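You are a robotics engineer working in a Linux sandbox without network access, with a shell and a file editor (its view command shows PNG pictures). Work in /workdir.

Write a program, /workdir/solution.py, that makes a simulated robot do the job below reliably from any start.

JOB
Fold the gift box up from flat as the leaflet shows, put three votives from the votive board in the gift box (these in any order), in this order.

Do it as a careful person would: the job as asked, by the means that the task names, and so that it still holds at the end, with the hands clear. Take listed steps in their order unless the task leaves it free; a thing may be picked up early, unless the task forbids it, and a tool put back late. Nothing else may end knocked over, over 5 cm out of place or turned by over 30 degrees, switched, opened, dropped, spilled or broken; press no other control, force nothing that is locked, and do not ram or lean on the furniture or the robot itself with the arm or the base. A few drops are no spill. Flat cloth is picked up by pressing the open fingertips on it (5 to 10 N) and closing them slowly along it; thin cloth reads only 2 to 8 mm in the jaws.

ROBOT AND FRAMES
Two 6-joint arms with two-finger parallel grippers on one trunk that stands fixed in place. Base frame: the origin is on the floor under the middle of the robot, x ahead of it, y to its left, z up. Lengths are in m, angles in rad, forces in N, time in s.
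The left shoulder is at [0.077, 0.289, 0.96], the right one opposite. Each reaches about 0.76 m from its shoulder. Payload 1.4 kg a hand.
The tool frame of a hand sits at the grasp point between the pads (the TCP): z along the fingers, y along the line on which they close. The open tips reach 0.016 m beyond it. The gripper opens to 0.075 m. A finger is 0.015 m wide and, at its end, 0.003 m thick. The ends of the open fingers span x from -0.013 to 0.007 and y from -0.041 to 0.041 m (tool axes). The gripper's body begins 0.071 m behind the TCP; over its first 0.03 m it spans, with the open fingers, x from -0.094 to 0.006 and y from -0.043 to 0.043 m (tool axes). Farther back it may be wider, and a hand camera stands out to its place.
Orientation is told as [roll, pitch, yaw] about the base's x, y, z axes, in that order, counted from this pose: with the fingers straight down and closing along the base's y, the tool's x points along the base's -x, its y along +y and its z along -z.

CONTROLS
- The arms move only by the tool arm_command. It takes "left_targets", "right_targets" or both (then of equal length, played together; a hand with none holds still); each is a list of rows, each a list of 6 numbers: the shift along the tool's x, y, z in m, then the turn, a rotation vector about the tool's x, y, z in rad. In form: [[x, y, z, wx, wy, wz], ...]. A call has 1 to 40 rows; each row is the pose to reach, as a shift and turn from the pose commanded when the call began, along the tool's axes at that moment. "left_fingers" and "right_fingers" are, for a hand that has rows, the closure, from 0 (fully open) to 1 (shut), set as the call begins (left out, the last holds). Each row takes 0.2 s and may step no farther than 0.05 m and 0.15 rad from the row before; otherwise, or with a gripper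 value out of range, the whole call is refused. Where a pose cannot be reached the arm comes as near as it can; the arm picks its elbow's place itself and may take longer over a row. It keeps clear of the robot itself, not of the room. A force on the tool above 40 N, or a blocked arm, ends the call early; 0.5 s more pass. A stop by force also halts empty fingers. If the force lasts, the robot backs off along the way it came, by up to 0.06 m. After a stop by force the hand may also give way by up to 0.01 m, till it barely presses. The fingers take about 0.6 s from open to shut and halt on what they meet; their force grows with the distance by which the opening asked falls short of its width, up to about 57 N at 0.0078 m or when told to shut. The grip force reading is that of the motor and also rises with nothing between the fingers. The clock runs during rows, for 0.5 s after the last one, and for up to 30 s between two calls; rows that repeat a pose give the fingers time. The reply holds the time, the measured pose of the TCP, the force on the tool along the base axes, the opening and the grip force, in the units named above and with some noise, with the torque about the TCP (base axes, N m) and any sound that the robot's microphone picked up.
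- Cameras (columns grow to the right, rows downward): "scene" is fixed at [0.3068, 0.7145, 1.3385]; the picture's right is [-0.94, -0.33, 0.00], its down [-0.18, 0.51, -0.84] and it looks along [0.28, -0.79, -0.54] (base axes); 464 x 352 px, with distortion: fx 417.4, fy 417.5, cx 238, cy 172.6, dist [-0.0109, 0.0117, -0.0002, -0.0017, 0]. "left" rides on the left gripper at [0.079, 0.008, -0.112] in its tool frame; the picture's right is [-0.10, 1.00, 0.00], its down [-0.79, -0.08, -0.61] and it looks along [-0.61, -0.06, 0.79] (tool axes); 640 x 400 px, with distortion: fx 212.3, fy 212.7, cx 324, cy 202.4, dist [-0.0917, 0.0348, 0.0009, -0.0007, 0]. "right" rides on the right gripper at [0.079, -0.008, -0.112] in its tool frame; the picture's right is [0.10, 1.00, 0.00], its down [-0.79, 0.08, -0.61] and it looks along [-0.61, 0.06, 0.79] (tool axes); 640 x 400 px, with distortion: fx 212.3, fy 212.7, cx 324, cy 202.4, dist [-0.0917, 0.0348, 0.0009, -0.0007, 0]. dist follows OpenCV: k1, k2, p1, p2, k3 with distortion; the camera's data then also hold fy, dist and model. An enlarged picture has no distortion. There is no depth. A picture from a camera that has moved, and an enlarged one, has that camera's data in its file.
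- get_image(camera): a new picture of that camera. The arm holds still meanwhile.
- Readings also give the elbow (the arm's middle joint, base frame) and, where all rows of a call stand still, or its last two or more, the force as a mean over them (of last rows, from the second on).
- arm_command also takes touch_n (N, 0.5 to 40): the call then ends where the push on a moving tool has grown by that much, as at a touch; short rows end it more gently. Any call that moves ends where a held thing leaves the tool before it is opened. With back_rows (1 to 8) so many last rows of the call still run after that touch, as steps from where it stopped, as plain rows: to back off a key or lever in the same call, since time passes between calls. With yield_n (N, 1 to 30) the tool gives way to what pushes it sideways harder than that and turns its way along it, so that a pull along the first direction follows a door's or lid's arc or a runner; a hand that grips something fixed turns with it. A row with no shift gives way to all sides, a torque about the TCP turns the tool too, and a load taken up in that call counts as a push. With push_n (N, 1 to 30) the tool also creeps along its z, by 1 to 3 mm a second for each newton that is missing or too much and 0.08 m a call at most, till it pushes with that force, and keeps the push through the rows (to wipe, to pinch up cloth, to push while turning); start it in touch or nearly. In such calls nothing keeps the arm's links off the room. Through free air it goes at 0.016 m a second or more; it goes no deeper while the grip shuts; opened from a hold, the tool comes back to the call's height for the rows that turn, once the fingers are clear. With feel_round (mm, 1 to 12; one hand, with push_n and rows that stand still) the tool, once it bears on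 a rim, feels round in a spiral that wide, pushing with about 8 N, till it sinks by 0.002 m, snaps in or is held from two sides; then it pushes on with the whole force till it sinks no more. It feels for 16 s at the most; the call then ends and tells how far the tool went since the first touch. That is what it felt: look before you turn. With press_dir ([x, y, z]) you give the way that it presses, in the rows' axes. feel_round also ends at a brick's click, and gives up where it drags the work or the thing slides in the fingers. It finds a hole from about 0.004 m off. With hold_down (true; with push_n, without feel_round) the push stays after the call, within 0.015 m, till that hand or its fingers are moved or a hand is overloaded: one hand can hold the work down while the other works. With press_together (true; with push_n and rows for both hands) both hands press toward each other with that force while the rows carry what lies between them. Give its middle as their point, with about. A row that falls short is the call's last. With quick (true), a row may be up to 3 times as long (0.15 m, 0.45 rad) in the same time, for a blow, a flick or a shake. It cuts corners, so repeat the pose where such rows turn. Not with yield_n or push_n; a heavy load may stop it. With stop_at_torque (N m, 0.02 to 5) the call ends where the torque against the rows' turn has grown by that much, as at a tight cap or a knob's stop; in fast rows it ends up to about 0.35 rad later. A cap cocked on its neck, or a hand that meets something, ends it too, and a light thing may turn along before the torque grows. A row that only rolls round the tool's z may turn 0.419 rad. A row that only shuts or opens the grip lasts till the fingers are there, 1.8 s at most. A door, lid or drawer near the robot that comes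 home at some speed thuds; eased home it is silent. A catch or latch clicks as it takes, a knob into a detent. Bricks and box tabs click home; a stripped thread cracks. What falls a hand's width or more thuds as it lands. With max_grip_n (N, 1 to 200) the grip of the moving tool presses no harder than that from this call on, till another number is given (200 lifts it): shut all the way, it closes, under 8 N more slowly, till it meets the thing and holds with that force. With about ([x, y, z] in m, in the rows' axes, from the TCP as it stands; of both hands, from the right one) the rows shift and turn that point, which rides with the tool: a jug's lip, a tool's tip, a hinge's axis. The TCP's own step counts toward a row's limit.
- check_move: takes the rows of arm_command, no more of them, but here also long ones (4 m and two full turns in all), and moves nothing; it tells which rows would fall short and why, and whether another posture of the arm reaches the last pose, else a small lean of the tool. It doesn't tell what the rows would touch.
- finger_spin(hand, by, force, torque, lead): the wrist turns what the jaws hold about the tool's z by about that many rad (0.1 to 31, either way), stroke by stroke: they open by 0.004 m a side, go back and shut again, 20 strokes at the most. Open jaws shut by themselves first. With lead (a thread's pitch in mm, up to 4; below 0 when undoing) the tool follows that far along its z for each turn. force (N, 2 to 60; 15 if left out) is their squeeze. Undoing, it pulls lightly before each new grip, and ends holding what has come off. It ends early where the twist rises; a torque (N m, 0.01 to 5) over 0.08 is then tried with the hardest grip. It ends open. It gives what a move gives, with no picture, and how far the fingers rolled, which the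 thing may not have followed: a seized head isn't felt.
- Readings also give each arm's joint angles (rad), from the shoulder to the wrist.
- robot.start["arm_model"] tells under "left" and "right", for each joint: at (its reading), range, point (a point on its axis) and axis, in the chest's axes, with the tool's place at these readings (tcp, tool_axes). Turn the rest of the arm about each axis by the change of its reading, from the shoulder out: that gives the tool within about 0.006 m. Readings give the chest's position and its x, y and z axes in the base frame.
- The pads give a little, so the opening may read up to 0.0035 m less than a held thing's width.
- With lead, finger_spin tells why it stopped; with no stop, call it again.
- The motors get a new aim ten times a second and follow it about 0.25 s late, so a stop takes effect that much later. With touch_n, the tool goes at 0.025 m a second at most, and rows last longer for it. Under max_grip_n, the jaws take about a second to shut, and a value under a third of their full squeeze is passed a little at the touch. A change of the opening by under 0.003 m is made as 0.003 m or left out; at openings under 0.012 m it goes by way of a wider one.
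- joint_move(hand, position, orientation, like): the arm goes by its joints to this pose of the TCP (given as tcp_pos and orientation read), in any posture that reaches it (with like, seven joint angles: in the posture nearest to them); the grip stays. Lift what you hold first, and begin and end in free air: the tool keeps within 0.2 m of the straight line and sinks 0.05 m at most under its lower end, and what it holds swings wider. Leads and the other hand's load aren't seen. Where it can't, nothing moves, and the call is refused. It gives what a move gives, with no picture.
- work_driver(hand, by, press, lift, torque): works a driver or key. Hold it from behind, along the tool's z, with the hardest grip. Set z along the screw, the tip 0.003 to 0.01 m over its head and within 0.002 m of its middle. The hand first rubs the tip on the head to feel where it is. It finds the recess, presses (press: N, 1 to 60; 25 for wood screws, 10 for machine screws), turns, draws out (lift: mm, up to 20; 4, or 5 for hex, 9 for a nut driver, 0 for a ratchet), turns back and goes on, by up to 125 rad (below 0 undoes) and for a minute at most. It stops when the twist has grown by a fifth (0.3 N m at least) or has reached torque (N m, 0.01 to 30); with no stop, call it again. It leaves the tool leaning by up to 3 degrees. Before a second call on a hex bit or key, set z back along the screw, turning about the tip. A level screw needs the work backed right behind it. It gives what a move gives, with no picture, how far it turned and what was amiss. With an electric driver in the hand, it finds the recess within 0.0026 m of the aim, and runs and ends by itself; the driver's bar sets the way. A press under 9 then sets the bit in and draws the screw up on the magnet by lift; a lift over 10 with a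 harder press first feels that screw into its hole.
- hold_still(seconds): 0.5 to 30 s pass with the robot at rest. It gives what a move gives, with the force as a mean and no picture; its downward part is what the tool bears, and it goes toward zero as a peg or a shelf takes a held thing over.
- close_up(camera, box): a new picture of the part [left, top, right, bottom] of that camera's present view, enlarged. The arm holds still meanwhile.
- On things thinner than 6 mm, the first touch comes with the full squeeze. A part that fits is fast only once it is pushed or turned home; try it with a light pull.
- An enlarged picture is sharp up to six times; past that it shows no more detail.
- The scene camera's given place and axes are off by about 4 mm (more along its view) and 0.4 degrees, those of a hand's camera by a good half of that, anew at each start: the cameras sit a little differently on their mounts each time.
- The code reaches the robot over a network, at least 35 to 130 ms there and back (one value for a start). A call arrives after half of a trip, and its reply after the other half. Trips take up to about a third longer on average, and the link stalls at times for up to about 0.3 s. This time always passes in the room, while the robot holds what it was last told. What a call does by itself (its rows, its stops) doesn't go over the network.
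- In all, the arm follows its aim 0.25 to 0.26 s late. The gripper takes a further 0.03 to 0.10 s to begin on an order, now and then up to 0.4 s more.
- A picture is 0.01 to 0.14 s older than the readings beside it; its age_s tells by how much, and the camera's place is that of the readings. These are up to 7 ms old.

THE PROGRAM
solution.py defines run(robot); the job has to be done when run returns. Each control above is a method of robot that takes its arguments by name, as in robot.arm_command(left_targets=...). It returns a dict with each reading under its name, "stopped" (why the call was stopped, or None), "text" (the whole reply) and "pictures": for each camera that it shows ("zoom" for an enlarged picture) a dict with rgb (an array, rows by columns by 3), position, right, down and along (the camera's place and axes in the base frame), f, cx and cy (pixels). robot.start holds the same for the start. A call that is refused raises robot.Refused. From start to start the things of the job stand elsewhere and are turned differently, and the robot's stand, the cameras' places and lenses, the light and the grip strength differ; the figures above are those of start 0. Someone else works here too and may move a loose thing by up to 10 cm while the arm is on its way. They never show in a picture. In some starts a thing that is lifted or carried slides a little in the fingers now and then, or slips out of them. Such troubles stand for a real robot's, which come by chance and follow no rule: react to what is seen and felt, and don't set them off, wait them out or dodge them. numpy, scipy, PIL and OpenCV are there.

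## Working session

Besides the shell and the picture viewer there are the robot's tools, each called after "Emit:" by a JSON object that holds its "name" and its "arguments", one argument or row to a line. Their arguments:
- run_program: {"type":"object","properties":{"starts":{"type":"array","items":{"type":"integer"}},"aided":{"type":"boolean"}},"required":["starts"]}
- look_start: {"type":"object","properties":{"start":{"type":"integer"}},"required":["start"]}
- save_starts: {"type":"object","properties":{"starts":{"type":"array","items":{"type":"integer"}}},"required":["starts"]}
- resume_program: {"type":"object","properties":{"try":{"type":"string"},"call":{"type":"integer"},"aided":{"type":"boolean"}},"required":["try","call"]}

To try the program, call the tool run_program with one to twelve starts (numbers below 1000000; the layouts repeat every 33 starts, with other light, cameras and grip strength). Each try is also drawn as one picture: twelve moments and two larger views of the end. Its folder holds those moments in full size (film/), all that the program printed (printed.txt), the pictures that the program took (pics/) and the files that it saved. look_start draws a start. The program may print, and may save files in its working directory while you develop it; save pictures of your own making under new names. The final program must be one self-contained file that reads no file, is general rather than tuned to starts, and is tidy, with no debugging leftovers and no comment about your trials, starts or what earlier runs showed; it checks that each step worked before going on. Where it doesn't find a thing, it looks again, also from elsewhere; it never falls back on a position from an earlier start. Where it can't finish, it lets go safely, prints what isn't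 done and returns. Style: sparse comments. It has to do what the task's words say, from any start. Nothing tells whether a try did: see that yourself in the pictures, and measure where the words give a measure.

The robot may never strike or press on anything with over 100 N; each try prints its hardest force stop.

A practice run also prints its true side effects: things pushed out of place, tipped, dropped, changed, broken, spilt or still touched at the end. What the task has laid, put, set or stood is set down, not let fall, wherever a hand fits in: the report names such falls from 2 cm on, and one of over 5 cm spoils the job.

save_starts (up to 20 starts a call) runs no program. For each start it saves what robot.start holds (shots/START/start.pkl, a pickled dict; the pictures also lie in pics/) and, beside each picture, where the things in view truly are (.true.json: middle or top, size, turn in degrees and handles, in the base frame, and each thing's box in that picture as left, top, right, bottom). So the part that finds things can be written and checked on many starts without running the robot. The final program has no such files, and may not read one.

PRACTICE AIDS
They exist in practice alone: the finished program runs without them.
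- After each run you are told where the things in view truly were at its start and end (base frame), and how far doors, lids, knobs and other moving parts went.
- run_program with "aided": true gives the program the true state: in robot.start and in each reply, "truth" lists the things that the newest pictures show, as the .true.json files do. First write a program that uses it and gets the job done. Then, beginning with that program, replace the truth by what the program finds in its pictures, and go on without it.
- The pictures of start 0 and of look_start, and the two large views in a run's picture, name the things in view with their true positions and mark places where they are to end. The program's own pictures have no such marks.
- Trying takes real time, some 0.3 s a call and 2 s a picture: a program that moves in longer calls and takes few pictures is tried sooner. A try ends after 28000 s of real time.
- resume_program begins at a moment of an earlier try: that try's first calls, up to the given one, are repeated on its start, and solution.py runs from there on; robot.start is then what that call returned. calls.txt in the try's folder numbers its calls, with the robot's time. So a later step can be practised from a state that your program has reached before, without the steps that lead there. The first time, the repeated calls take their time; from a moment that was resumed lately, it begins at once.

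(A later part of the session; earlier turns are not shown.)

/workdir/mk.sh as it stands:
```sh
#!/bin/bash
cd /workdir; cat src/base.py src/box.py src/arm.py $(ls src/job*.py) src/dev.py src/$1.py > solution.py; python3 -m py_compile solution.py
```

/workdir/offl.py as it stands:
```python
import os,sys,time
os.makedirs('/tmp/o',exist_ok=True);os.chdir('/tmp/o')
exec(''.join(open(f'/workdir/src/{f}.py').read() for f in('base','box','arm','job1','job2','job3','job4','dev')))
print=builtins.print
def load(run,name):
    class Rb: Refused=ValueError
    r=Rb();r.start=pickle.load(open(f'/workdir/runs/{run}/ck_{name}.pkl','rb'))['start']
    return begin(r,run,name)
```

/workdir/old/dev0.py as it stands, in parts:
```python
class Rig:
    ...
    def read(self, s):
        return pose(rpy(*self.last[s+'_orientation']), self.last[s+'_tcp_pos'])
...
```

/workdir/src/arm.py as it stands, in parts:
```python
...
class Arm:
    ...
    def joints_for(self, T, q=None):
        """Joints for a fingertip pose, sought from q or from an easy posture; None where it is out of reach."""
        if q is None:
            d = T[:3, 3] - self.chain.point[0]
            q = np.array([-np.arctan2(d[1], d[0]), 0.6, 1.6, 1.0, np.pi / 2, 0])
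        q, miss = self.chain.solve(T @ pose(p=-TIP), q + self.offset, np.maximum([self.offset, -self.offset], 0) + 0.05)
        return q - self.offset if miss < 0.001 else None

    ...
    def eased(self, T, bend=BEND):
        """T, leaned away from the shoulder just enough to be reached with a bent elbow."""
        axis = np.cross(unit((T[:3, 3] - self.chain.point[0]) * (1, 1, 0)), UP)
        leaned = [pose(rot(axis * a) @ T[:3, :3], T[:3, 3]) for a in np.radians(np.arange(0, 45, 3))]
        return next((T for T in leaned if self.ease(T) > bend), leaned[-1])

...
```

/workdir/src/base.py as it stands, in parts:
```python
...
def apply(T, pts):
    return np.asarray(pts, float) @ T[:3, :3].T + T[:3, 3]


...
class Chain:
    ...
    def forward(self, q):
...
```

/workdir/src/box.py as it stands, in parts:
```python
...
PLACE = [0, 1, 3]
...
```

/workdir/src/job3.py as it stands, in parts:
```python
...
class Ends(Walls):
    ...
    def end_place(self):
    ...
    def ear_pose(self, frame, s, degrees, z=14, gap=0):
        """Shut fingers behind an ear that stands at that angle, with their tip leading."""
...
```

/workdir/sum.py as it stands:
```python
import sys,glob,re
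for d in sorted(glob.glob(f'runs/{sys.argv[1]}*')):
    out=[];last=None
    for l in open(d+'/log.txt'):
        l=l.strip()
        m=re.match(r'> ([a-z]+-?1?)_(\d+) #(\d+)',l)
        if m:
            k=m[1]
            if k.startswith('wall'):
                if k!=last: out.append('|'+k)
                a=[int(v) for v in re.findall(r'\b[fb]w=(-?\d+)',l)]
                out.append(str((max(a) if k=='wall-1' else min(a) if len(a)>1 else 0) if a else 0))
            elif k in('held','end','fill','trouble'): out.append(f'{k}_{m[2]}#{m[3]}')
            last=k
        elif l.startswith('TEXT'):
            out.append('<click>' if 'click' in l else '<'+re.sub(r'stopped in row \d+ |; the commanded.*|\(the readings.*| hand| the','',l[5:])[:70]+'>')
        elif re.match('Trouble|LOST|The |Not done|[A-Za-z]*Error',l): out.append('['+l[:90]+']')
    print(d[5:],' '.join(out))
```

View /workdir/runs/109_start329/film.png

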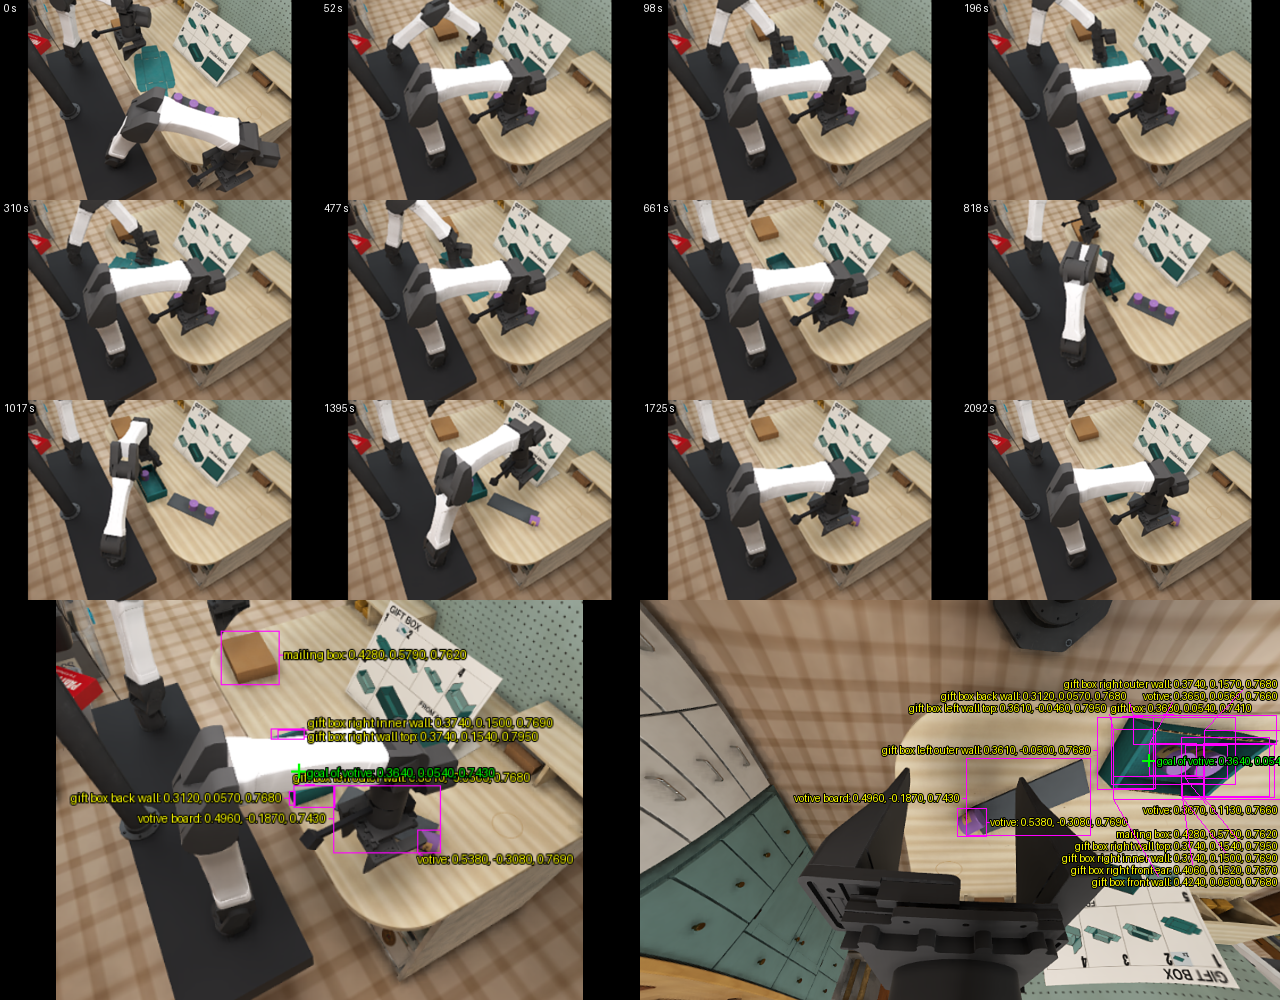

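```bash
cd /workdir; cat montage.py; ls runs/109_start329/pics | grep png | sort -n | awk -F_ '$1>560 && $1<760' | tr '\n' ' '; sed -n '640,730p' runs/109_start329/calls.txt | awk '{printf "%s %s %s; ", $1,$2,substr($4,1,3)}'
```

```text
import sys,cv2,numpy as np
def montage(files,out,cols,scale=1.0,labels=None):
    ims=[cv2.imread(f) if isinstance(f,str) else f for f in files]
    ims=[cv2.resize(i,None,fx=scale,fy=scale,interpolation=cv2.INTER_CUBIC if scale>1 else cv2.INTER_AREA) for i in ims]
    h=max(i.shape[0] for i in ims);w=max(i.shape[1] for i in ims)
    rows=(len(ims)+cols-1)//cols
    M=np.zeros((rows*h,cols*w,3),np.uint8)
    for k,i in enumerate(ims):
        r,c=divmod(k,cols)
        M[r*h:r*h+i.shape[0],c*w:c*w+i.shape[1]]=i
        if labels: cv2.putText(M,str(labels[k]),(c*w+4,r*h+16),0,0.55,(0,255,255),2)
    cv2.imwrite(out,M)
if __name__=='__main__':
    out=sys.argv[1];cols=int(sys.argv[2]);sc=float(sys.argv[3]);fs=sys.argv[4:]
    montage(fs,out,cols,sc,[f.split('/')[-1][:-4] for f in fs])
594_left.png 608_right.png 611_right.png 614_right.png 617_right.png 620_right.png 623_right.png 626_right.png 630_right.png 633_right.png 636_right.png 643_right.png 658_right.png 661_right.png 665_right.png 668_right.png 671_right.png 679_right.png 696_right.png 700_right.png 703_right.png 706_right.png 709_right.png 722_right.png 725_right.png 728_right.png 731_right.png 735_right.png 738_right.png 741_right.png 744_right.png 747_right.png 750_right.png 753_right.png 756_right.png 759_right.png 640 1070.9 arm; 641 1071.0 get; 642 1074.4 arm; 643 1076.2 arm; 644 1076.3 get; 645 1080.6 arm; 646 1082.4 arm; 647 1082.5 get; 648 1084.1 arm; 649 1085.9 arm; 650 1086.0 get; 651 1087.7 arm; 652 1088.7 arm; 653 1089.7 arm; 654 1090.8 arm; 655 1093.6 arm; 656 1097.6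 arm; 657 1098.4 arm; 658 1100.0 arm; 659 1101.5 arm; 660 1102.3 joi; 661 1106.2 arm; 662 1108.0 arm; 663 1108.1 get; 664 1111.8 arm; 665 1113.7 arm; 666 1113.8 get; 667 1117.5 arm; 668 1119.3 arm; 669 1119.4 get; 670 1124.0 arm; 671 1125.8 arm; 672 1125.9 get; 673 1128.0 arm; 674 1129.9 arm; 675 1130.0 get; 676 1134.5 arm; 677 1136.4 arm; 678 1136.5 get; 679 1140.5 arm; 680 1142.3 arm; 681 1142.4 get; 682 1146.3 arm; 683 1148.1 arm; 684 1148.2 get; 685 1152.8 arm; 686 1154.6 arm; 687 1154.7 get; 688 1159.2 arm; 689 1161.1 arm; 690 1161.2 get; 691 1165.0 arm; 692 1166.8 arm; 693 1166.9 get; 694 1170.8 arm; 695 1172.6 arm; 696 1172.7 get; 697 1177.5 arm; 698 1179.3 arm; 699 1179.4 get; 700 1183.9 arm; 701 1185.7 arm; 702 1185.9 get; 703 1189.7 arm; 704 1191.6 arm; 705 1191.7 get; 706 1195.6 arm; 707 1197.4 arm; 708 1197.5 get; 709 1202.0 arm; 710 1203.9 arm; 711 1204.0 get; 712 1208.5 arm; 713 1210.3 arm; 714 1210.4 get; 715 1214.2 arm; 716 1216.0 arm; 717 1216.1 get; 718 1219.8 arm; 719 1221.6 arm; 720 1221.8 get; 721 1226.4 arm; 722 1228.2 arm; 723 1228.3 get; 724 1230.4 arm; 725 1232.2 arm; 726 1232.4 get; 727 1236.9 arm; 728 1238.7 arm; 729 1238.8 get; 730 1242.6 arm; 
```

```bash
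cd /workdir/runs/109_start329/pics; python3 /workdir/montage.py /workdir/v/a.png 3 0.66 696_right.png 700_right.png 703_right.png 706_right.png 709_right.png 722_right.png 725_right.png 728_right.png 731_right.png
```

```text
(no output)
```

View /workdir/v/a.png

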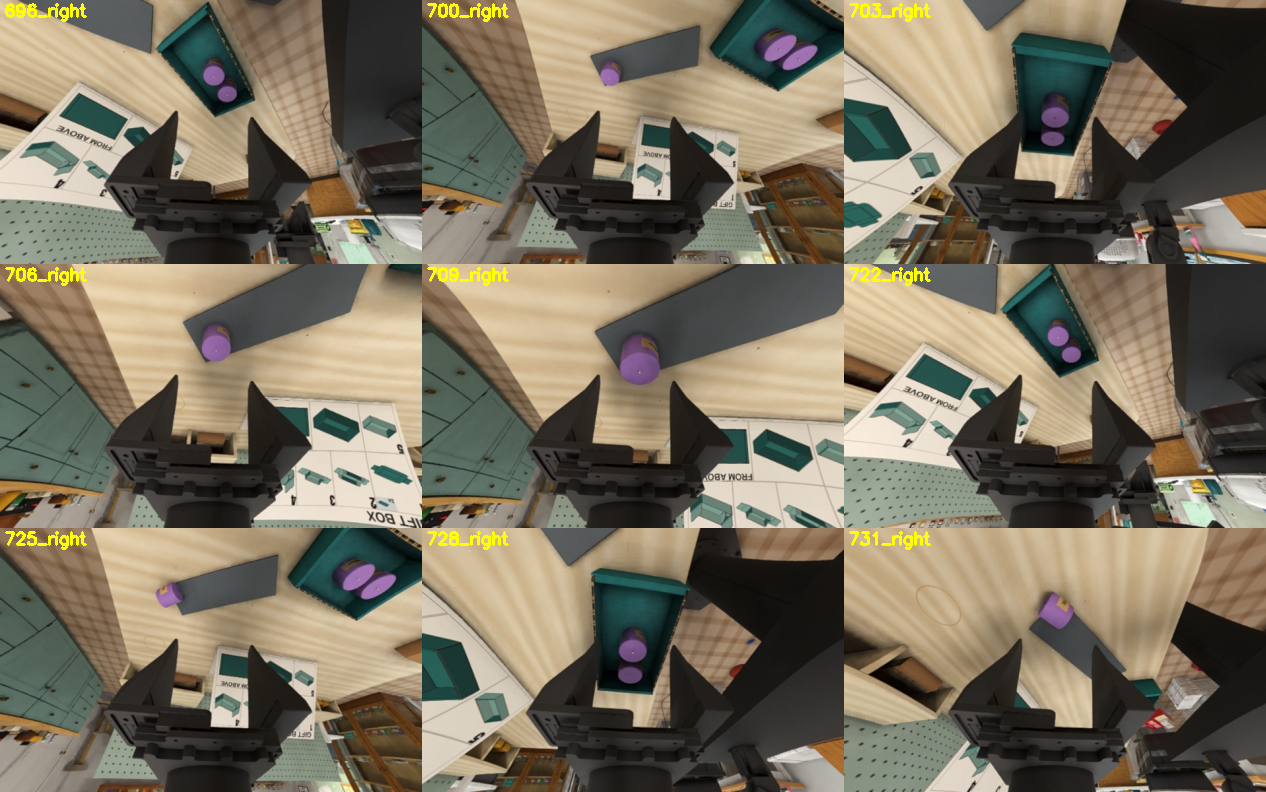

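```bash
cd /workdir; ./mk.sh main; cat src/main.py src/e1.py; grep -l "held thing" runs/0[89]*/log.txt runs/10*/log.txt | tr '\n' ' '
```

```text
def run(robot):
    try: work(begin(robot))
    except Exception:
        import traceback;print(traceback.format_exc()[-900:])
import time
def run(robot):
    g=begin(robot,'101_start87','fill_2');a=g.arms[R]
    g.note(g.robot.get_image(camera='right'))
    def dev():
        v=[t for t in g.truth if t['name']=='votive' and t['centre'][2]>.79][0]
        return (np.array(v['centre'])-a.tip[:3,3])*1e3
    def watch(name,n=3):
        t0=g.last['time'];rows=[(0,dev(),a.tip[:3,3]*1e3,np.degrees(a.q))]
        for i in range(n):
            g.send({R:[a.aim]});rows.append((g.last['time']-t0,dev(),a.tip[:3,3]*1e3,np.degrees(a.q)))
        print(f'{name:14s}',rows[-1][3].round().astype(int),rows[-1][1].round().astype(int),' '.join(f'{t:.1f}s {(d-rows[-1][1]).round().astype(int)}/{np.linalg.norm(p-rows[-1][2]):.0f}' for t,d,p,q in rows[:-1]))
    g.seat(R)
    P={'near':(430,-10,870,70,28),'far':(640,-215,875,7,30),'mid':(520,-230,875,7,20),'vfar':(665,-215,875,7,30),'in':(380,-260,875,5,5),'side':(400,0,900,42,12),'m2':(560,-230,875,7,15),'high':(470,-270,990,3,9)}
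    for k in 'far near vfar near mid in mid m2 in side in high far high side m2 far m2'.split():
        x,y,z,h,l=P[k]
        g.fly(R,hand(WORLD,(x,y,z),h,l));watch(k)
    for k in 'in far in'.split():
        x,y,z,h,l=P[k]
        g.go({R:hand(WORLD,(x,y,z),h,l)},step=.025);watch('go '+k,4)
runs/083_start9/log.txt runs/086_start38/log.txt runs/086_start47/log.txt runs/090_start43/log.txt runs/094_start51/log.txt runs/094_start53/log.txt runs/097_start56/log.txt runs/097_start58/log.txt runs/097_start62/log.txt runs/106_start236/log.txt 
```

Emit:
{"name": "run_program", "arguments": {
  "starts": [320,329],
  "aided": true
}}

```text
start 320: the program ran to its end; ended at 1413 s after 802 calls; force stops 0; side effects: none; picture: runs/110_start320/film.png
truly, at the start (base frame, m): gift box middle [0.432, 0.019, 0.741], turned -105.0 degrees; votive middle [0.434, -0.258, 0.769], turned -85.0 degrees; gift box inside top [0.436, 0.018, 0.743], turned -105.0 degrees; votive middle [0.521, -0.251, 0.769], turned -85.0 degrees; votive middle [0.347, -0.266, 0.769], turned -85.0 degrees; gift box front wall middle [0.352, 0.041, 0.741], turned to -0.0 degrees (shut 90.0, open 0.0); gift box right front ear middle [0.321, -0.08, 0.741], turned to -0.0 degrees (shut 90.0, open 0.0); gift box left front ear middle [0.386, 0.161, 0.741], turned to -0.0 degrees (shut 90.0, open 0.0); gift box right inner wall middle [0.383, -0.164, 0.741], turned to -0.0 degrees (shut 90.0, open 0.0); votive board middle [0.434, -0.258, 0.743], turned -85.0 degrees; gift box right outer wall middle [0.399, -0.107, 0.741], turned to 0.0 degrees (shut 90.0, open 0.0); gift box right wall top middle [0.391, -0.135, 0.741], turned to -0.0 degrees (shut 90.0, open 0.0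); gift box left outer wall middle [0.466, 0.144, 0.741], turned to 0.0 degrees (shut 90.0, open 0.0); gift box left wall top middle [0.474, 0.173, 0.741], turned to -0.0 degrees (shut 90.0, open 0.0); gift box back wall middle [0.513, -0.003, 0.741], turned to -0.0 degrees (shut 90.0, open 0.0); gift box left inner wall middle [0.482, 0.202, 0.741], turned to -0.0 degrees (shut 90.0, open 0.0)
truly, at the end (base frame, m): gift box middle [0.371, -0.062, 0.741], turned 88.0 degrees; votive middle [0.371, -0.002, 0.766], turned -6.0 degrees; gift box inside top [0.367, -0.062, 0.743], turned 88.0 degrees; votive middle [0.37, -0.06, 0.766], turned 8.0 degrees; votive middle [0.365, -0.119, 0.766], turned -30.0 degrees; gift box left wall top middle [0.367, -0.163, 0.795], turned to 87.6 degrees (shut 90.0, open 0.0); gift box left outer wall middle [0.367, -0.166, 0.768], turned to 89.5 degrees (shut 90.0, open 0.0); votive board middle [0.434, -0.258, 0.743], turned -85.0 degrees; gift box left inner wall middle [0.367, -0.159, 0.769], turned to 91.6 degrees (shut 90.0, open 0.0); mailing box middle [0.571, 0.458, 0.762], turned 142.0 degrees; gift box back wall middle [0.314, -0.06, 0.768], turned to 90.4 degrees (shut 90.0, open 0.0); gift box front wall middle [0.427, -0.064, 0.768], turned to 90.6 degrees (shut 90.0, open 0.0); gift box right wall top middle [0.374, 0.038, 0.795], turned to 88.5 degrees (shut 90.0, open 0.0); gift box right inner wall middle [0.374, 0.034, 0.769], turned to 90.8 degrees (shut 90.0, open 0.0); gift box right outer wall middle [0.374, 0.041, 0.768], turned to 89.5 degrees (shut 90.0, open 0.0)
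truly, parts that move: gift box front wall turns from 90 (shut) to 0 (open) degrees: -0 at the start, -0 to 158.8 on the way, 90.6 at the end; gift box right front ear turns from 90 (shut) to 0 (open) degrees: -0 at the start, -60.1 to 161.8 on the way, 89.5 at the end; gift box left front ear turns from 90 (shut) to 0 (open) degrees: -0 at the start, -60.1 to 158.9 on the way, 89.5 at the end; gift box right inner wall turns from 90 (shut) to 0 (open) degrees: -0 at the start, -1 to 110.3 on the way, 90.8 at the end; gift box right outer wall turns from 90 (shut) to 0 (open) degrees: 0 at the start, -6.3 to 90 on the way, 89.5 at the end; gift box right wall top turns from 90 (shut) to 0 (open) degrees: -0 at the start, -0 to 98.3 on the way, 88.5 at the end; gift box left outer wall turns from 90 (shut) to 0 (open) degrees: 0 at the start, -0.8 to 90.5 on the way, 89.5 at the end; gift box left wall top turns from 90 (shut) to 0 (open) degrees: -0 at the start, -0 to 98.7 on the way, 87.6 at the end

start 329: the program ran to its end; ended at 1107 s after 664 calls; force stops 0; side effects: none; picture: runs/110_start329/film.png
truly, at the start (base frame, m): gift box middle [0.439, 0.152, 0.741], turned -109.0 degrees; votive middle [0.543, -0.26, 0.769], turned -147.0 degrees; gift box inside top [0.443, 0.151, 0.743], turned -109.0 degrees; votive middle [0.496, -0.187, 0.769], turned -147.0 degrees; votive middle [0.449, -0.114, 0.769], turned -147.0 degrees; gift box right front ear middle [0.322, 0.06, 0.741], turned to -0.0 degrees (shut 90.0, open 0.0); gift box front wall middle [0.36, 0.178, 0.741], turned to -0.0 degrees (shut 90.0, open 0.0); gift box right outer wall middle [0.398, 0.029, 0.741], turned to 0.0 degrees (shut 90.0, open 0.0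); gift box right wall top middle [0.388, 0.0, 0.741], turned to -0.0 degrees (shut 90.0, open 0.0); gift box right inner wall middle [0.379, -0.027, 0.741], turned to -0.0 degrees (shut 90.0, open 0.0); gift box right back ear middle [0.477, 0.008, 0.741], turned to 0.0 degrees (shut 90.0, open 0.0); gift box left front ear middle [0.401, 0.296, 0.741], turned to -0.0 degrees (shut 90.0, open 0.0); gift box back wall middle [0.518, 0.125, 0.741], turned to -0.0 degrees (shut 90.0, open 0.0); gift box left outer wall middle [0.48, 0.275, 0.741], turned to 0.0 degrees (shut 90.0, open 0.0); gift box left wall top middle [0.49, 0.303, 0.741], turned to -0.0 degrees (shut 90.0, open 0.0); gift box left back ear middle [0.556, 0.244, 0.741], turned to 0.0 degrees (shut 90.0, open 0.0)
truly, at the end (base frame, m): gift box middle [0.371, 0.056, 0.741], turned 87.0 degrees; votive middle [0.371, 0.115, 0.766], turned -89.0 degrees; votive middle [0.369, 0.058, 0.766], turned -73.0 degrees; votive middle [0.364, 0.0, 0.766], turned -61.0 degrees; mailing box middle [0.428, 0.579, 0.762], turned 85.0 degrees; gift box right wall top middle [0.376, 0.156, 0.795], turned to 88.2 degrees (shut 90.0, open 0.0); gift box right outer wall middle [0.376, 0.16, 0.768], turned to 89.5 degrees (shut 90.0, open 0.0); gift box right inner wall middle [0.376, 0.153, 0.769], turned to 91.1 degrees (shut 90.0, open 0.0); votive board middle [0.496, -0.187, 0.743], turned -147.0 degrees; gift box right front ear middle [0.408, 0.155, 0.767], turned to 89.5 degrees (shut 90.0, open 0.0); gift box left wall top middle [0.366, -0.044, 0.795], turned to 88.8 degrees (shut 90.0, open 0.0); gift box left outer wall middle [0.366, -0.047, 0.768], turned to 89.5 degrees (shut 90.0, open 0.0); gift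 box back wall middle [0.314, 0.059, 0.768], turned to 90.0 degrees (shut 90.0, open 0.0); gift box front wall middle [0.428, 0.053, 0.768], turned to 89.4 degrees (shut 90.0, open 0.0)
truly, parts that move: gift box right front ear turns from 90 (shut) to 0 (open) degrees: -0 at the start, -52 to 172 on the way, 89.5 at the end; gift box front wall turns from 90 (shut) to 0 (open) degrees: -0 at the start, -0 to 156.4 on the way, 89.4 at the end; gift box right outer wall turns from 90 (shut) to 0 (open) degrees: 0 at the start, -2.9 to 90.5 on the way, 89.5 at the end; gift box right wall top turns from 90 (shut) to 0 (open) degrees: -0 at the start, -0 to 100 on the way, 88.2 at the end; gift box right inner wall turns from 90 (shut) to 0 (open) degrees: -0 at the start, -0 to 110.6 on the way, 91.1 at the end; gift box right back ear turns from 90 (shut) to 0 (open) degrees: 0 at the start, -39.3 to 172 on the way, 89.5 at the end; gift box left front ear turns from 90 (shut) to 0 (open) degrees: -0 at the start, -52 to 172 on the way, 89.5 at the end; gift box back wall turns from 90 (shut) to 0 (open) degrees: -0 at the start, -0 to 152.7 on the way, 90 at the end
```

```bash
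cd /workdir; python3 sum.py 110; grep -n -B4 -A14 "fell short\|short by" runs/110_start320/log.txt | cut -c1-330 | head -70
```

```text
110_start320 |wall-1 14 23 27 55 77 88 |wall1 0 6 16 22 26 31 60 87 held_1#338 <left out of reach, approached as far as arm can: row 5 (row 5: arm wou> <click> end_1#412 held_2#447 <left out of reach, approached as far as arm can: row 4 (row 4: arm wou> <left out of reach, approached as far as arm can: row 4 (row 4: arm wou> <left out of reach, approached as far as arm can: row 4 (row 4: arm wou> [Trouble in closing the second end: an end flap stays down] trouble_1#543 held_3#579 <left out of reach, approached as far as arm can: row 5 (row 5: arm wou> <click> end_2#647 fill_1#676 fill_2#707 <(right): held thing left tool> fill_3#732 fill_4#766 fill_5#799 [The box is folded and holds three votives.]
110_start329 |wall-1 14 21 26 31 60 77 87 |wall1 11 19 23 26 30 58 87 held_1#345 <left out of reach, approached as far as arm can: row 1 (row 1: arm can> <click> end_1#429 held_2#455 <click> end_2#525 fill_1#554 fill_2#591 fill_3#628 fill_4#662 [The box is folded and holds three votives.]
167-end stance 0 50 18 33
168-  look#333 r 118 s0.02 0.378 0.033 0.743 -65.4 w-=93 e--=-32 e-+=-33 w+=90 e+-=-28 e++=-29 | T bw=87 fw=90 lbe=-28 lfe=-32 rbe=-28 rfe=-32 box 0.384 0.031 -66
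169-   held: +[51.8 -62.7 13.6] -[51.7 -60.5 13.6] al -0.9 w 2.2 N 31 F [-1  2 17] bw=87 fw=88 lbe=-28 lfe=-32 rbe=-28 rfe=-32 box 0.383 0.031 -67
170-> held_1 #338 clicks 0 bw=87 fw=88 lbe=-28 lfe=-32 rbe=-28 rfe=-32 box 0.383 0.031 -67
171:  TEXT left hand out of reach, approached as far as the arm can: row 5 (row 5: the arm would meet the robot's body; short by 0.014 m and 0.0 rad)
172-   behind: +[-117.8 -94.5 27.9] -[-117.8 -94.5 27.9] al 1.2 w 0.0 N 0 F [ 0 -1  1] bw=87 fw=88 lbe=-28 lfe=-32 rbe=-28 rfe=-32 box 0.383 0.031 -67
173-   ear0: +[-135.8 -55.6 28.9] -[-135.8 -55.6 28.9] al -10.7 w 0.0 N 0 F [ 2  0 -1] bw=87 fw=88 lbe=-28 lfe=20 rbe=-28 rfe=-32 box 0.383 0.031 -67
174-   ear45: +[-122.4 -28.5 31.1] -[-122.4 -28.5 31.1] al -17.4 w 0.0 N 0 F [-2 -3  1] bw=87 fw=88 lbe=-28 lfe=63 rbe=-28 rfe=-32 box 0.383 0.031 -67
175-   ear90: +[-91.5 -14.4 34.7] -[-91.5 -14.4 34.7] al -14.5 w 0.0 N 0 F [-2 -1  0] bw=87 fw=88 lbe=-28 lfe=111 rbe=-28 rfe=-32 box 0.383 0.031 -67
176-   ear125: +[-71.6 -25.0 34.7] -[-71.6 -25.0 34.7] al -5.6 w 0.0 N 1 F [-2 -1  1] bw=87 fw=88 lbe=-28 lfe=135 rbe=-28 rfe=-32 box 0.383 0.031 -67
177-   ear149: +[-62.9 -41.7 34.1] -[-62.9 -41.7 34.1] al 2.0 w 0.0 N 0 F [-2 -1  0] bw=87 fw=88 lbe=-28 lfe=159 rbe=-28 rfe=-32 box 0.383 0.031 -67
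178-   behind: +[-117.4 94.7 15.8] -[-117.4 94.7 15.8] al 1.0 w 0.0 N 0 F [0 0 1] bw=87 fw=88 lbe=-28 lfe=81 rbe=-28 rfe=-32 box 0.383 0.031 -67
179-   ear0: +[-139.4 49.8 11.7] -[-139.4 49.8 11.7] al 0.6 w 0.0 N 1 F [ 2  2 -2] bw=87 fw=88 lbe=17 lfe=81 rbe=-28 rfe=-32 box 0.383 0.031 -67
180-   ear45: +[-126.1 28.7 12.9] -[-126.1 28.7 12.9] al 0.7 w 0.0 N 0 F [0 2 0] bw=87 fw=89 lbe=53 lfe=81 rbe=-28 rfe=-32 box 0.383 0.031 -67 t1
181-   ear90: +[-97.9 23.9 16.4] -[-97.9 23.9 16.4] al -8.7 w 0.0 N 0 F [ 1  2 -2] bw=84 fw=88 lbe=104 lfe=81 rbe=-28 rfe=-32 box 0.383 0.031 -67 t1
182-   ear125: +[-68.9 34.4 20.5] -[-68.9 34.4 20.5] al -18.8 w 0.0 N 0 F [ 1  1 -2] bw=78 fw=88 lbe=152 lfe=81 rbe=-28 rfe=-32 box 0.383 0.031 -67
183-   ear149: +[-53.2 46.7 25.8] -[-53.2 46.7 25.8] al -20.1 w 0.0 N 0 F [-2 -2  0] bw=74 fw=88 lbe=172 lfe=81 rbe=-28 rfe=-32 box 0.383 0.031 -67 t1
184-   squared: +[-77.9 18.8 37.9] -[-49.8 53.6 37.2] al 0.9 w 44.7 N 0 F [ 1  5 -1] bw=92 fw=89 lbe=90 lfe=81 rbe=-28 rfe=-32 box 0.383 0.031 -67 t1
185-   spread: +[-74.1 39.7 41.9] -[-45.8 73.9 41.7] al 0.2 w 44.4 N 0 F [-2 -2  0] bw=90 fw=88 lbe=90 lfe=81 rbe=-28 rfe=-32 box 0.383 0.031 -67
--
231-end stance 0 50 18 33
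232-  look#443 r 125 s0.01 0.371 0.023 0.743 -66.9 w-=90 e--=-29 e-+=88~3 w+=92 e+-=-33 e++=88~3 o+=89 t+=90 i+=90 | T bw=90 fw=89 lbe=90 lfe=90 liw=92 low=90 lwt=88 rbe=-28 rfe=-32 box 0.378 0.022 112
233-   held: +[52.0 -60.4 13.2] -[52.0 -58.2 13.2] al 0.3 w 2.2 N 31 F [ 0 -1 22] bw=90 fw=89 lbe=90 lfe=90 liw=92 low=90 lwt=88 rbe=-28 rfe=-32 box 0.379 0.022 112
234-> held_2 #447 clicks 2 bw=90 fw=89 lbe=90 lfe=90 liw=92 low=90 lwt=88 rbe=-28 rfe=-32 box 0.379 0.022 112
235:  TEXT left hand out of reach, approached as far as the arm can: row 4 (row 4: the arm would meet the robot's body; short by 0.004 m and 0.0 rad)
236-   behind: +[-116.8 -95.6 30.6] -[-116.8 -95.6 30.6] al 1.5 w 0.0 N 39 F [1 0 1] bw=90 fw=89 lbe=90 lfe=90 liw=92 low=90 lwt=88 rbe=-28 rfe=-32 box 0.379 0.022 112
237-   ear0: +[-133.1 -55.3 33.4] -[-133.1 -55.3 33.4] al -11.0 w 0.0 N 38 F [ 2  0 -1] bw=90 fw=89 lbe=90 lfe=90 liw=92 low=90 lwt=88 rbe=14 rfe=-32 box 0.379 0.022 112
238-   ear45: +[-122.3 -30.2 33.8] -[-122.3 -30.2 33.8] al -17.2 w 0.0 N 38 F [-2 -1  0] bw=90 fw=89 lbe=90 lfe=90 liw=92 low=90 lwt=88 rbe=56 rfe=-32 box 0.379 0.022 112
239-   ear90: +[-89.4 -13.3 39.6] -[-89.4 -13.3 39.6] al -15.1 w 0.0 N 39 F [-1 -1  1] bw=90 fw=89 lbe=90 lfe=90 liw=92 low=90 lwt=88 rbe=112 rfe=-32 box 0.379 0.022 112
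240-   ear125: +[-67.5 -24.1 40.1] -[-67.5 -24.1 40.1] al -6.0 w 0.0 N 39 F [-1  0  1] bw=90 fw=89 lbe=90 lfe=90 liw=92 low=90 lwt=88 rbe=126 rfe=-32 box 0.379 0.022 112
241-   ear149: +[-61.7 -44.4 38.5] -[-61.7 -44.4 38.5] al 2.4 w 0.0 N 39 F [-1 -1  1] bw=90 fw=89 lbe=90 lfe=90 liw=92 low=90 lwt=88 rbe=67 rfe=-32 box 0.379 0.022 112
242-   behind: +[-117.6 95.7 15.0] -[-117.6 95.7 15.0] al 1.0 w 0.0 N 39 F [1 0 0] bw=90 fw=89 lbe=90 lfe=90 liw=92 low=90 lwt=88 rbe=54 rfe=-32 box 0.379 0.022 112
243-   ear0: +[-139.6 49.7 11.8] -[-139.6 49.7 11.8] al 0.9 w 0.0 N 38 F [ 3  3 -1] bw=90 fw=89 lbe=90 lfe=90 liw=92 low=90 lwt=88 rbe=54 rfe=21 box 0.379 0.022 112
244-   ear45: +[-125.0 28.7 13.4] -[-125.0 28.7 13.4] al 0.5 w 0.0 N 38 F [ 0  2 -1] bw=90 fw=89 lbe=90 lfe=90 liw=92 low=90 lwt=88 rbe=54 rfe=58 box 0.379 0.022 112
245-   ear90: +[-95.4 23.4 16.7] -[-95.4 23.4 16.7] al -8.7 w 0.0 N 38 F [ 0  2 -2] bw=90 fw=89 lbe=90 lfe=90 liw=92 low=90 lwt=88 rbe=54 rfe=106 box 0.379 0.022 112
246-   ear125: +[-70.8 32.6 19.9] -[-70.8 32.6 19.9] al -18.2 w 0.0 N 38 F [ 1  1 -1] bw=90 fw=89 lbe=90 lfe=90 liw=92 low=90 lwt=88 rbe=54 rfe=146 box 0.379 0.022 112
247-   ear149: +[-66.3 42.0 17.3] -[-66.3 42.0 17.3] al -17.7 w 0.0 N 38 F [-3 -3  1] bw=89 fw=89 lbe=90 lfe=90 liw=92 low=90 lwt=88 rbe=54 rfe=151 box 0.383 0.021 110
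248-  look#467 l 40 s0.01 0.372 0.024 0.743 -67.0 w-=90 e--=88~3 e-+=88~3 w+=92 e+-=88~3 e++=88~3 o+=89 t+=90 i+=90 | T bw=89 fw=89 lbe=90 lfe=90 liw=92 low=90 lwt=88 rbe=54 rfe=80 box 0.382 0.021 110
249-  ears -1 [   0. -108. -203. -233. -262. -312.]
--
254-   landed: +[50.3 -62.6 13.2] -[50.3 -60.4 13.2] al 0.5 w 2.2 N 31 F [ 2  0 22] bw=90 fw=89 lbe=90 lfe=90 liw=92 low=90 lwt=88 rbe=54 rfe=80 riw=5 row=5 rwt=6 box 0.378 0.020 112
255-   raised: +[-98.7 -13.2 92.7] -[-38.9 -13.1 129.2] al -31.4 w 70.0 N 0 F [-1 -1  0] bw=90 fw=89 lbe=90 lfe=90 liw=92 low=90 lwt=88 rbe=54 rfe=80 riw=-1 rwt=26 box 0.378 0.020 112
256-  look#478 l 157 s0.03 0.372 0.023 0.742 -67.1 w-=90 e--=88~3 e-+=88~3 w+=92 e+-=88~3 e++=88~3 o-=10~15 o+=89 t+=90 i+=90 | T bw=90 fw=89 lbe=90 lfe=90 liw=92 low=90 lwt=88 rbe=54 rfe=80 riw=-1 rwt=26 box 0.378 0.020 112
257-   off: +[-255.7 -15.3 86.6] -[-195.1 -15.9 121.6] al -30.0 w 70.0 N 0 F [1 2 0] bw=90 fw=89 lbe=90 lfe=90 liw=92 low=90 lwt=88 rbe=54 rfe=80 riw=-1 rwt=26 box 0.378 0.020 112
258:  TEXT left hand out of reach, approached as far as the arm can: row 4 (row 4: the arm would meet the robot's body; short by 0.006 m and 0.0 rad)
259-   behind: +[-117.4 -95.6 33.0] -[-117.4 -95.6 33.0] al 1.5 w 0.0 N 0 F [0 0 0] bw=90 fw=89 lbe=90 lfe=90 liw=92 low=90 lwt=88 rbe=54 rfe=80 riw=-1 rwt=26 box 0.378 0.020 112
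260-   ear0: +[-133.6 -54.2 35.6] -[-133.6 -54.2 35.6] al -11.2 w 0.0 N 0 F [ 2  1 -2] bw=90 fw=89 lbe=90 lfe=90 liw=92 low=90 lwt=88 rbe=54 rfe=80 riw=-1 rwt=26 box 0.378 0.020 112
261-   ear45: +[-115.0 -22.3 40.6] -[-115.0 -22.3 40.6] al -19.4 w 0.0 N 0 F [-1 -1  0] bw=90 fw=89 lbe=90 lfe=90 liw=92 low=90 lwt=88 rbe=73 rfe=80 riw=-1 rwt=26 box 0.378 0.020 112
262-   ear90: +[-86.3 -13.1 43.1] -[-86.3 -13.1 43.1] al -15.7 w 0.0 N 0 F [ 0 -2  1] bw=90 fw=89 lbe=90 lfe=90 liw=92 low=90 lwt=88 rbe=74 rfe=80 riw=-1 rwt=26 box 0.378 0.020 112
263-   ear125: +[-68.6 -26.3 42.1] -[-68.6 -26.3 42.1] al -5.7 w 0.0 N 0 F [ 0 -1  2] bw=90 fw=89 lbe=90 lfe=90 liw=92 low=90 lwt=88 rbe=67 rfe=80 riw=-1 rwt=26 box 0.378 0.020 112
264-   ear149: +[-63.7 -45.9 40.4] -[-63.7 -45.9 40.4] al 2.9 w 0.0 N 0 F [-2  0  0] bw=90 fw=89 lbe=90 lfe=90 liw=92 low=90 lwt=88 rbe=67 rfe=80 riw=-1 rwt=26 box 0.378 0.020 112
265-   behind: +[-117.1 95.2 15.8] -[-117.1 95.2 15.8] al 0.9 w 0.0 N 0 F [0 0 1] bw=90 fw=89 lbe=90 lfe=90 liw=92 low=90 lwt=88 rbe=51 rfe=80 riw=-1 rwt=26 box 0.378 0.020 112
266-   ear0: +[-140.7 46.7 11.9] -[-140.7 46.7 11.9] al 0.8 w 0.0 N 0 F [ 1  2 -1] bw=90 fw=89 lbe=90 lfe=90 liw=92 low=90 lwt=88 rbe=51 rfe=80 riw=-1 rwt=25 box 0.378 0.020 112
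267-   ear45: +[-122.2 24.8 13.5] -[-122.2 24.8 13.5] al 0.9 w 0.0 N 0 F [1 2 0] bw=90 fw=89 lbe=90 lfe=90 liw=92 low=90 lwt=88 rbe=51 rfe=80 riw=-1 rwt=25 box 0.378 0.020 112
268-   ear90: +[-92.9 24.0 18.4] -[-92.9 24.0 18.4] al -9.2 w 0.0 N 0 F [ 1  2 -1] bw=90 fw=89 lbe=90 lfe=90 liw=92 low=90 lwt=88 rbe=51 rfe=109 riw=-1 rwt=25 box 0.378 0.020 112
269-   ear125: +[-71.5 34.3 20.5] -[-71.5 34.3 20.5] al -18.5 w 0.0 N 0 F [ 0  0 -1] bw=90 fw=89 lbe=90 lfe=90 liw=92 low=90 lwt=88 rbe=51 rfe=148 riw=-1 rwt=25 box 0.378 0.020 112
270-   ear149: +[-69.7 40.6 16.6] -[-69.7 40.6 16.6] al -17.2 w 0.0 N 0 F [-4 -4  1] bw=90 fw=89 lbe=90 lfe=90 liw=92 low=90 lwt=88 rbe=51 rfe=150 riw=-1 rwt=25 box 0.380 0.020 111
271-  look#498 l 47 s0.01 0.373 0.022 0.742 -67.3 w-=90 e--=88~3 e-+=88~3 w+=92 e+-=88~3 e++=88~3 o-=10 o+=89 t+=90 i+=90 | T bw=90 fw=89 lbe=90 lfe=90 liw=92 low=90 lwt=88 rbe=51 rfe=84 riw=-1 rwt=25 box 0.380 0.020 111
272-  ears -1 [   0. -103. -181. -205. -245. -321.]
--
277-   landed: +[51.5 -60.2 13.9] -[51.5 -58.0 13.9] al 0.3 w 2.2 N 32 F [ 2 -1 22] bw=90 fw=89 lbe=90 lfe=90 liw=92 low=90 lwt=88 rbe=52 rfe=84 rwt=25 box 0.380 0.019 112
278-   raised: +[-99.2 -14.0 92.3] -[-39.3 -14.1 128.5] al -31.1 w 70.0 N 0 F [-2 -1 -1] bw=90 fw=89 lbe=90 lfe=90 liw=92 low=90 lwt=88 rbe=52 rfe=84 rwt=28 box 0.380 0.019 112
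279-  look#511 l 160 s0.04 0.374 0.021 0.742 -67.4 w-=90 e--=88~3 e-+=88~3 w+=92 e+-=88~3 e++=88~3 o-=11~15 o+=89 t+=90 i+=90 | T bw=90 fw=89 lbe=90 lfe=90 liw=92 low=90 lwt=88 rbe=52 rfe=84 rwt=28 box 0.380 0.019 112
280-   off: +[-254.0 -12.9 85.8] -[-193.6 -13.6 121.1] al -30.3 w 70.0 N 0 F [1 1 0] bw=90 fw=89 lbe=90 lfe=90 liw=92 low=90 lwt=88 rbe=52 rfe=84 rwt=28 box 0.380 0.019 112
281:  TEXT left hand out of reach, approached as far as the arm can: row 4 (row 4: the arm would meet the robot's body; short by 0.005 m and 0.0 rad)
282-   behind: +[-117.3 -94.7 32.9] -[-117.3 -94.7 32.9] al 1.2 w 0.0 N 29 F [0 1 0] bw=90 fw=89 lbe=90 lfe=90 liw=92 low=90 lwt=88 rbe=52 rfe=84 rwt=28 box 0.380 0.019 112
283-   ear0: +[-133.9 -54.2 34.6] -[-133.9 -54.2 34.6] al -11.5 w 0.0 N 29 F [ 2  0 -2] bw=90 fw=89 lbe=90 lfe=90 liw=92 low=90 lwt=88 rbe=52 rfe=84 rwt=28 box 0.380 0.019 112
284-   ear45: +[-116.2 -22.6 39.5] -[-116.2 -22.6 39.5] al -19.4 w 0.0 N 29 F [-2 -1  1] bw=90 fw=89 lbe=90 lfe=90 liw=92 low=90 lwt=88 rbe=70 rfe=84 rwt=28 box 0.380 0.019 112
285-   ear90: +[-85.1 -13.0 43.2] -[-85.1 -13.0 43.2] al -15.3 w 0.0 N 29 F [-1 -2  1] bw=90 fw=89 lbe=90 lfe=90 liw=92 low=90 lwt=88 rbe=72 rfe=84 rwt=28 box 0.379 0.019 112
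286-   ear125: +[-70.3 -29.0 39.9] -[-70.3 -29.0 39.9] al -5.4 w 0.0 N 29 F [ 0 -2  1] bw=90 fw=89 lbe=90 lfe=90 liw=92 low=90 lwt=88 rbe=67 rfe=84 rwt=28 box 0.379 0.019 112
```

```bash
cd /workdir
cat > /tmp/b.py <<'E'
exec(open('/workdir/offl.py').read())
S={'cam':((81,9,-120),24),'m+':((-70,30,-57),43),'m-':((-70,-30,-57),43),'w':((-46,0,-135),39),'f+':((-7,48,-54),24),'f-':((-7,-48,-54),24)}
for run,ck in (('110_start320','held_1'),('110_start320','held_2'),('110_start329','held_1'),('110_start329','held_2')):
    g=load(run,ck);a=g.arms[L]
    print(run,ck,g.box.x[PLACE].round(3),'off',np.degrees(a.offset).round(1),'near_x',round(g.near_x,3),round(g.left_y,3),'place',g.end_place().round(3))
    for spot in ((-36,85,18),(-36,14,18),(0,),):
        T0=g.ear_pose(g.box.frame,-1,*spot);T=a.eased(T0,0.55);q=a.joints_for(T)
        F,ax,pts=a.chain.forward(q)
        print('  ',spot,'q',np.degrees(q).round(),' '.join(f'{k}:{(apply(F,np.array(p)/1e3)*1e3-(r,0,r)).round().astype(int)}' for k,(p,r) in S.items() if k[0] in 'mw'),'J',(pts[3:5]*1e3).round().astype(int).tolist())
E
python3 /tmp/b.py; grep -n -A1 "out of reach" runs/110_start329/log.txt | cut -c1-250; grep -c "robot's body" runs/09[4-8]*/log.txt runs/10*/log.txt | grep -v ":0"
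```

```text
110_start320 held_1 [ 0.378  0.033 -1.142] off [-0.8 -0.3  0.5  2.5 -1.   1.2] near_x 0.285 0.243 place [ 0.37   0.024 -1.187]
   (-36, 85, 18) q [ 50.  11. 124.  48. 106. 105.] m+:[210 145 874] m-:[259 110 876] w:[211  92 947] J [[245, 81, 1090], [269, 53, 1014]]
   (-36, 14, 18) q [ 50.  22. 130.  31. 106. 105.] m+:[210 145 803] m-:[259 110 805] w:[211  92 876] J [[246, 81, 1018], [269, 53, 942]]
   (0,) q [ 41.  12. 145.  13. 106. 103.] m+:[215 190 795] m-:[267 163 808] w:[212 148 874] J [[231, 151, 1015], [270, 118, 949]]
110_start320 held_2 [ 0.371  0.023 -1.168] off [-0.9 -0.   0.2  2.5 -1.   1.1] near_x 0.285 0.243 place [ 0.37   0.024 -1.187]
   (-36, 85, 18) q [ 52.  11. 123.  48. 106. 105.] m+:[205 138 874] m-:[253 102 876] w:[205  85 947] J [[239, 74, 1090], [261, 46, 1014]]
   (-36, 14, 18) q [ 52.  22. 130.  31. 106. 105.] m+:[205 138 803] m-:[253 102 805] w:[205  85 876] J [[239, 74, 1018], [261, 46, 942]]
   (0,) q [ 43.  12. 145.  13. 106. 103.] m+:[212 184 795] m-:[262 154 808] w:[207 141 874] J [[227, 145, 1015], [264, 110, 949]]
110_start329 held_1 [ 0.366  0.166 -1.514] off [-0.7 -0.9  0.5  1.4  0.7 -0.7] near_x 0.295 0.382 place [ 0.365  0.16  -1.536]
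   (-36, 85, 18) q [  5. -19. 153.  33. 100.  97.] m+:[178 327 860] m-:[236 329 874] w:[195 292 942] J [[211, 287, 1083], [265, 282, 1020]]
   (-36, 14, 18) q [  5.  -1. 162.   6. 100.  97.] m+:[178 327 788] m-:[236 329 802] w:[195 292 870] J [[210, 287, 1011], [265, 282, 948]]
   (0,) q [-11.   6. 158.  -1.  87.  83.] m+:[209 362 775] m-:[266 365 793] w:[220 339 863] J [[229, 333, 1002], [287, 344, 943]]
110_start329 held_2 [ 0.377  0.102 -1.533] off [-0.8 -1.1  0.7  1.4  0.7 -0.6] near_x 0.295 0.382 place [ 0.37   0.1   -1.536]
   (-36, 85, 18) q [ 23.  -9. 145.  35. 103. 104.] m+:[203 267 863] m-:[261 258 875] w:[215 227 943] J [[236, 225, 1085], [283, 205, 1018]]
   (-36, 14, 18) q [ 23.   7. 153.  11. 103. 104.] m+:[203 267 791] m-:[261 258 803] w:[215 227 872] J [[236, 225, 1013], [282, 206, 946]]
   (0,) q [  7.   9. 155.  -0.  92.  96.] m+:[226 299 776] m-:[284 298 793] w:[236 275 863] J [[244, 276, 1003], [303, 268, 944]]
220:  TEXT left hand out of reach, approached as far as the arm can: row 1 (row 1: the arm can't take that pose from this posture; short by 0.0 m and 0.052 rad)
221-   squeezed: +[-101.5 -16.9 30.7] -[-92.6 -16.8 30.8] al -0.6 w 8.9 N 38 F [1 2 1] bw=86 fw=88 lbe=90 lfe=90 liw=100 low=90 lwt=80 rbe=-19 rfe=-28 row=1 box 0.374 0.159 -88
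runs/097_start56/log.txt:4
```

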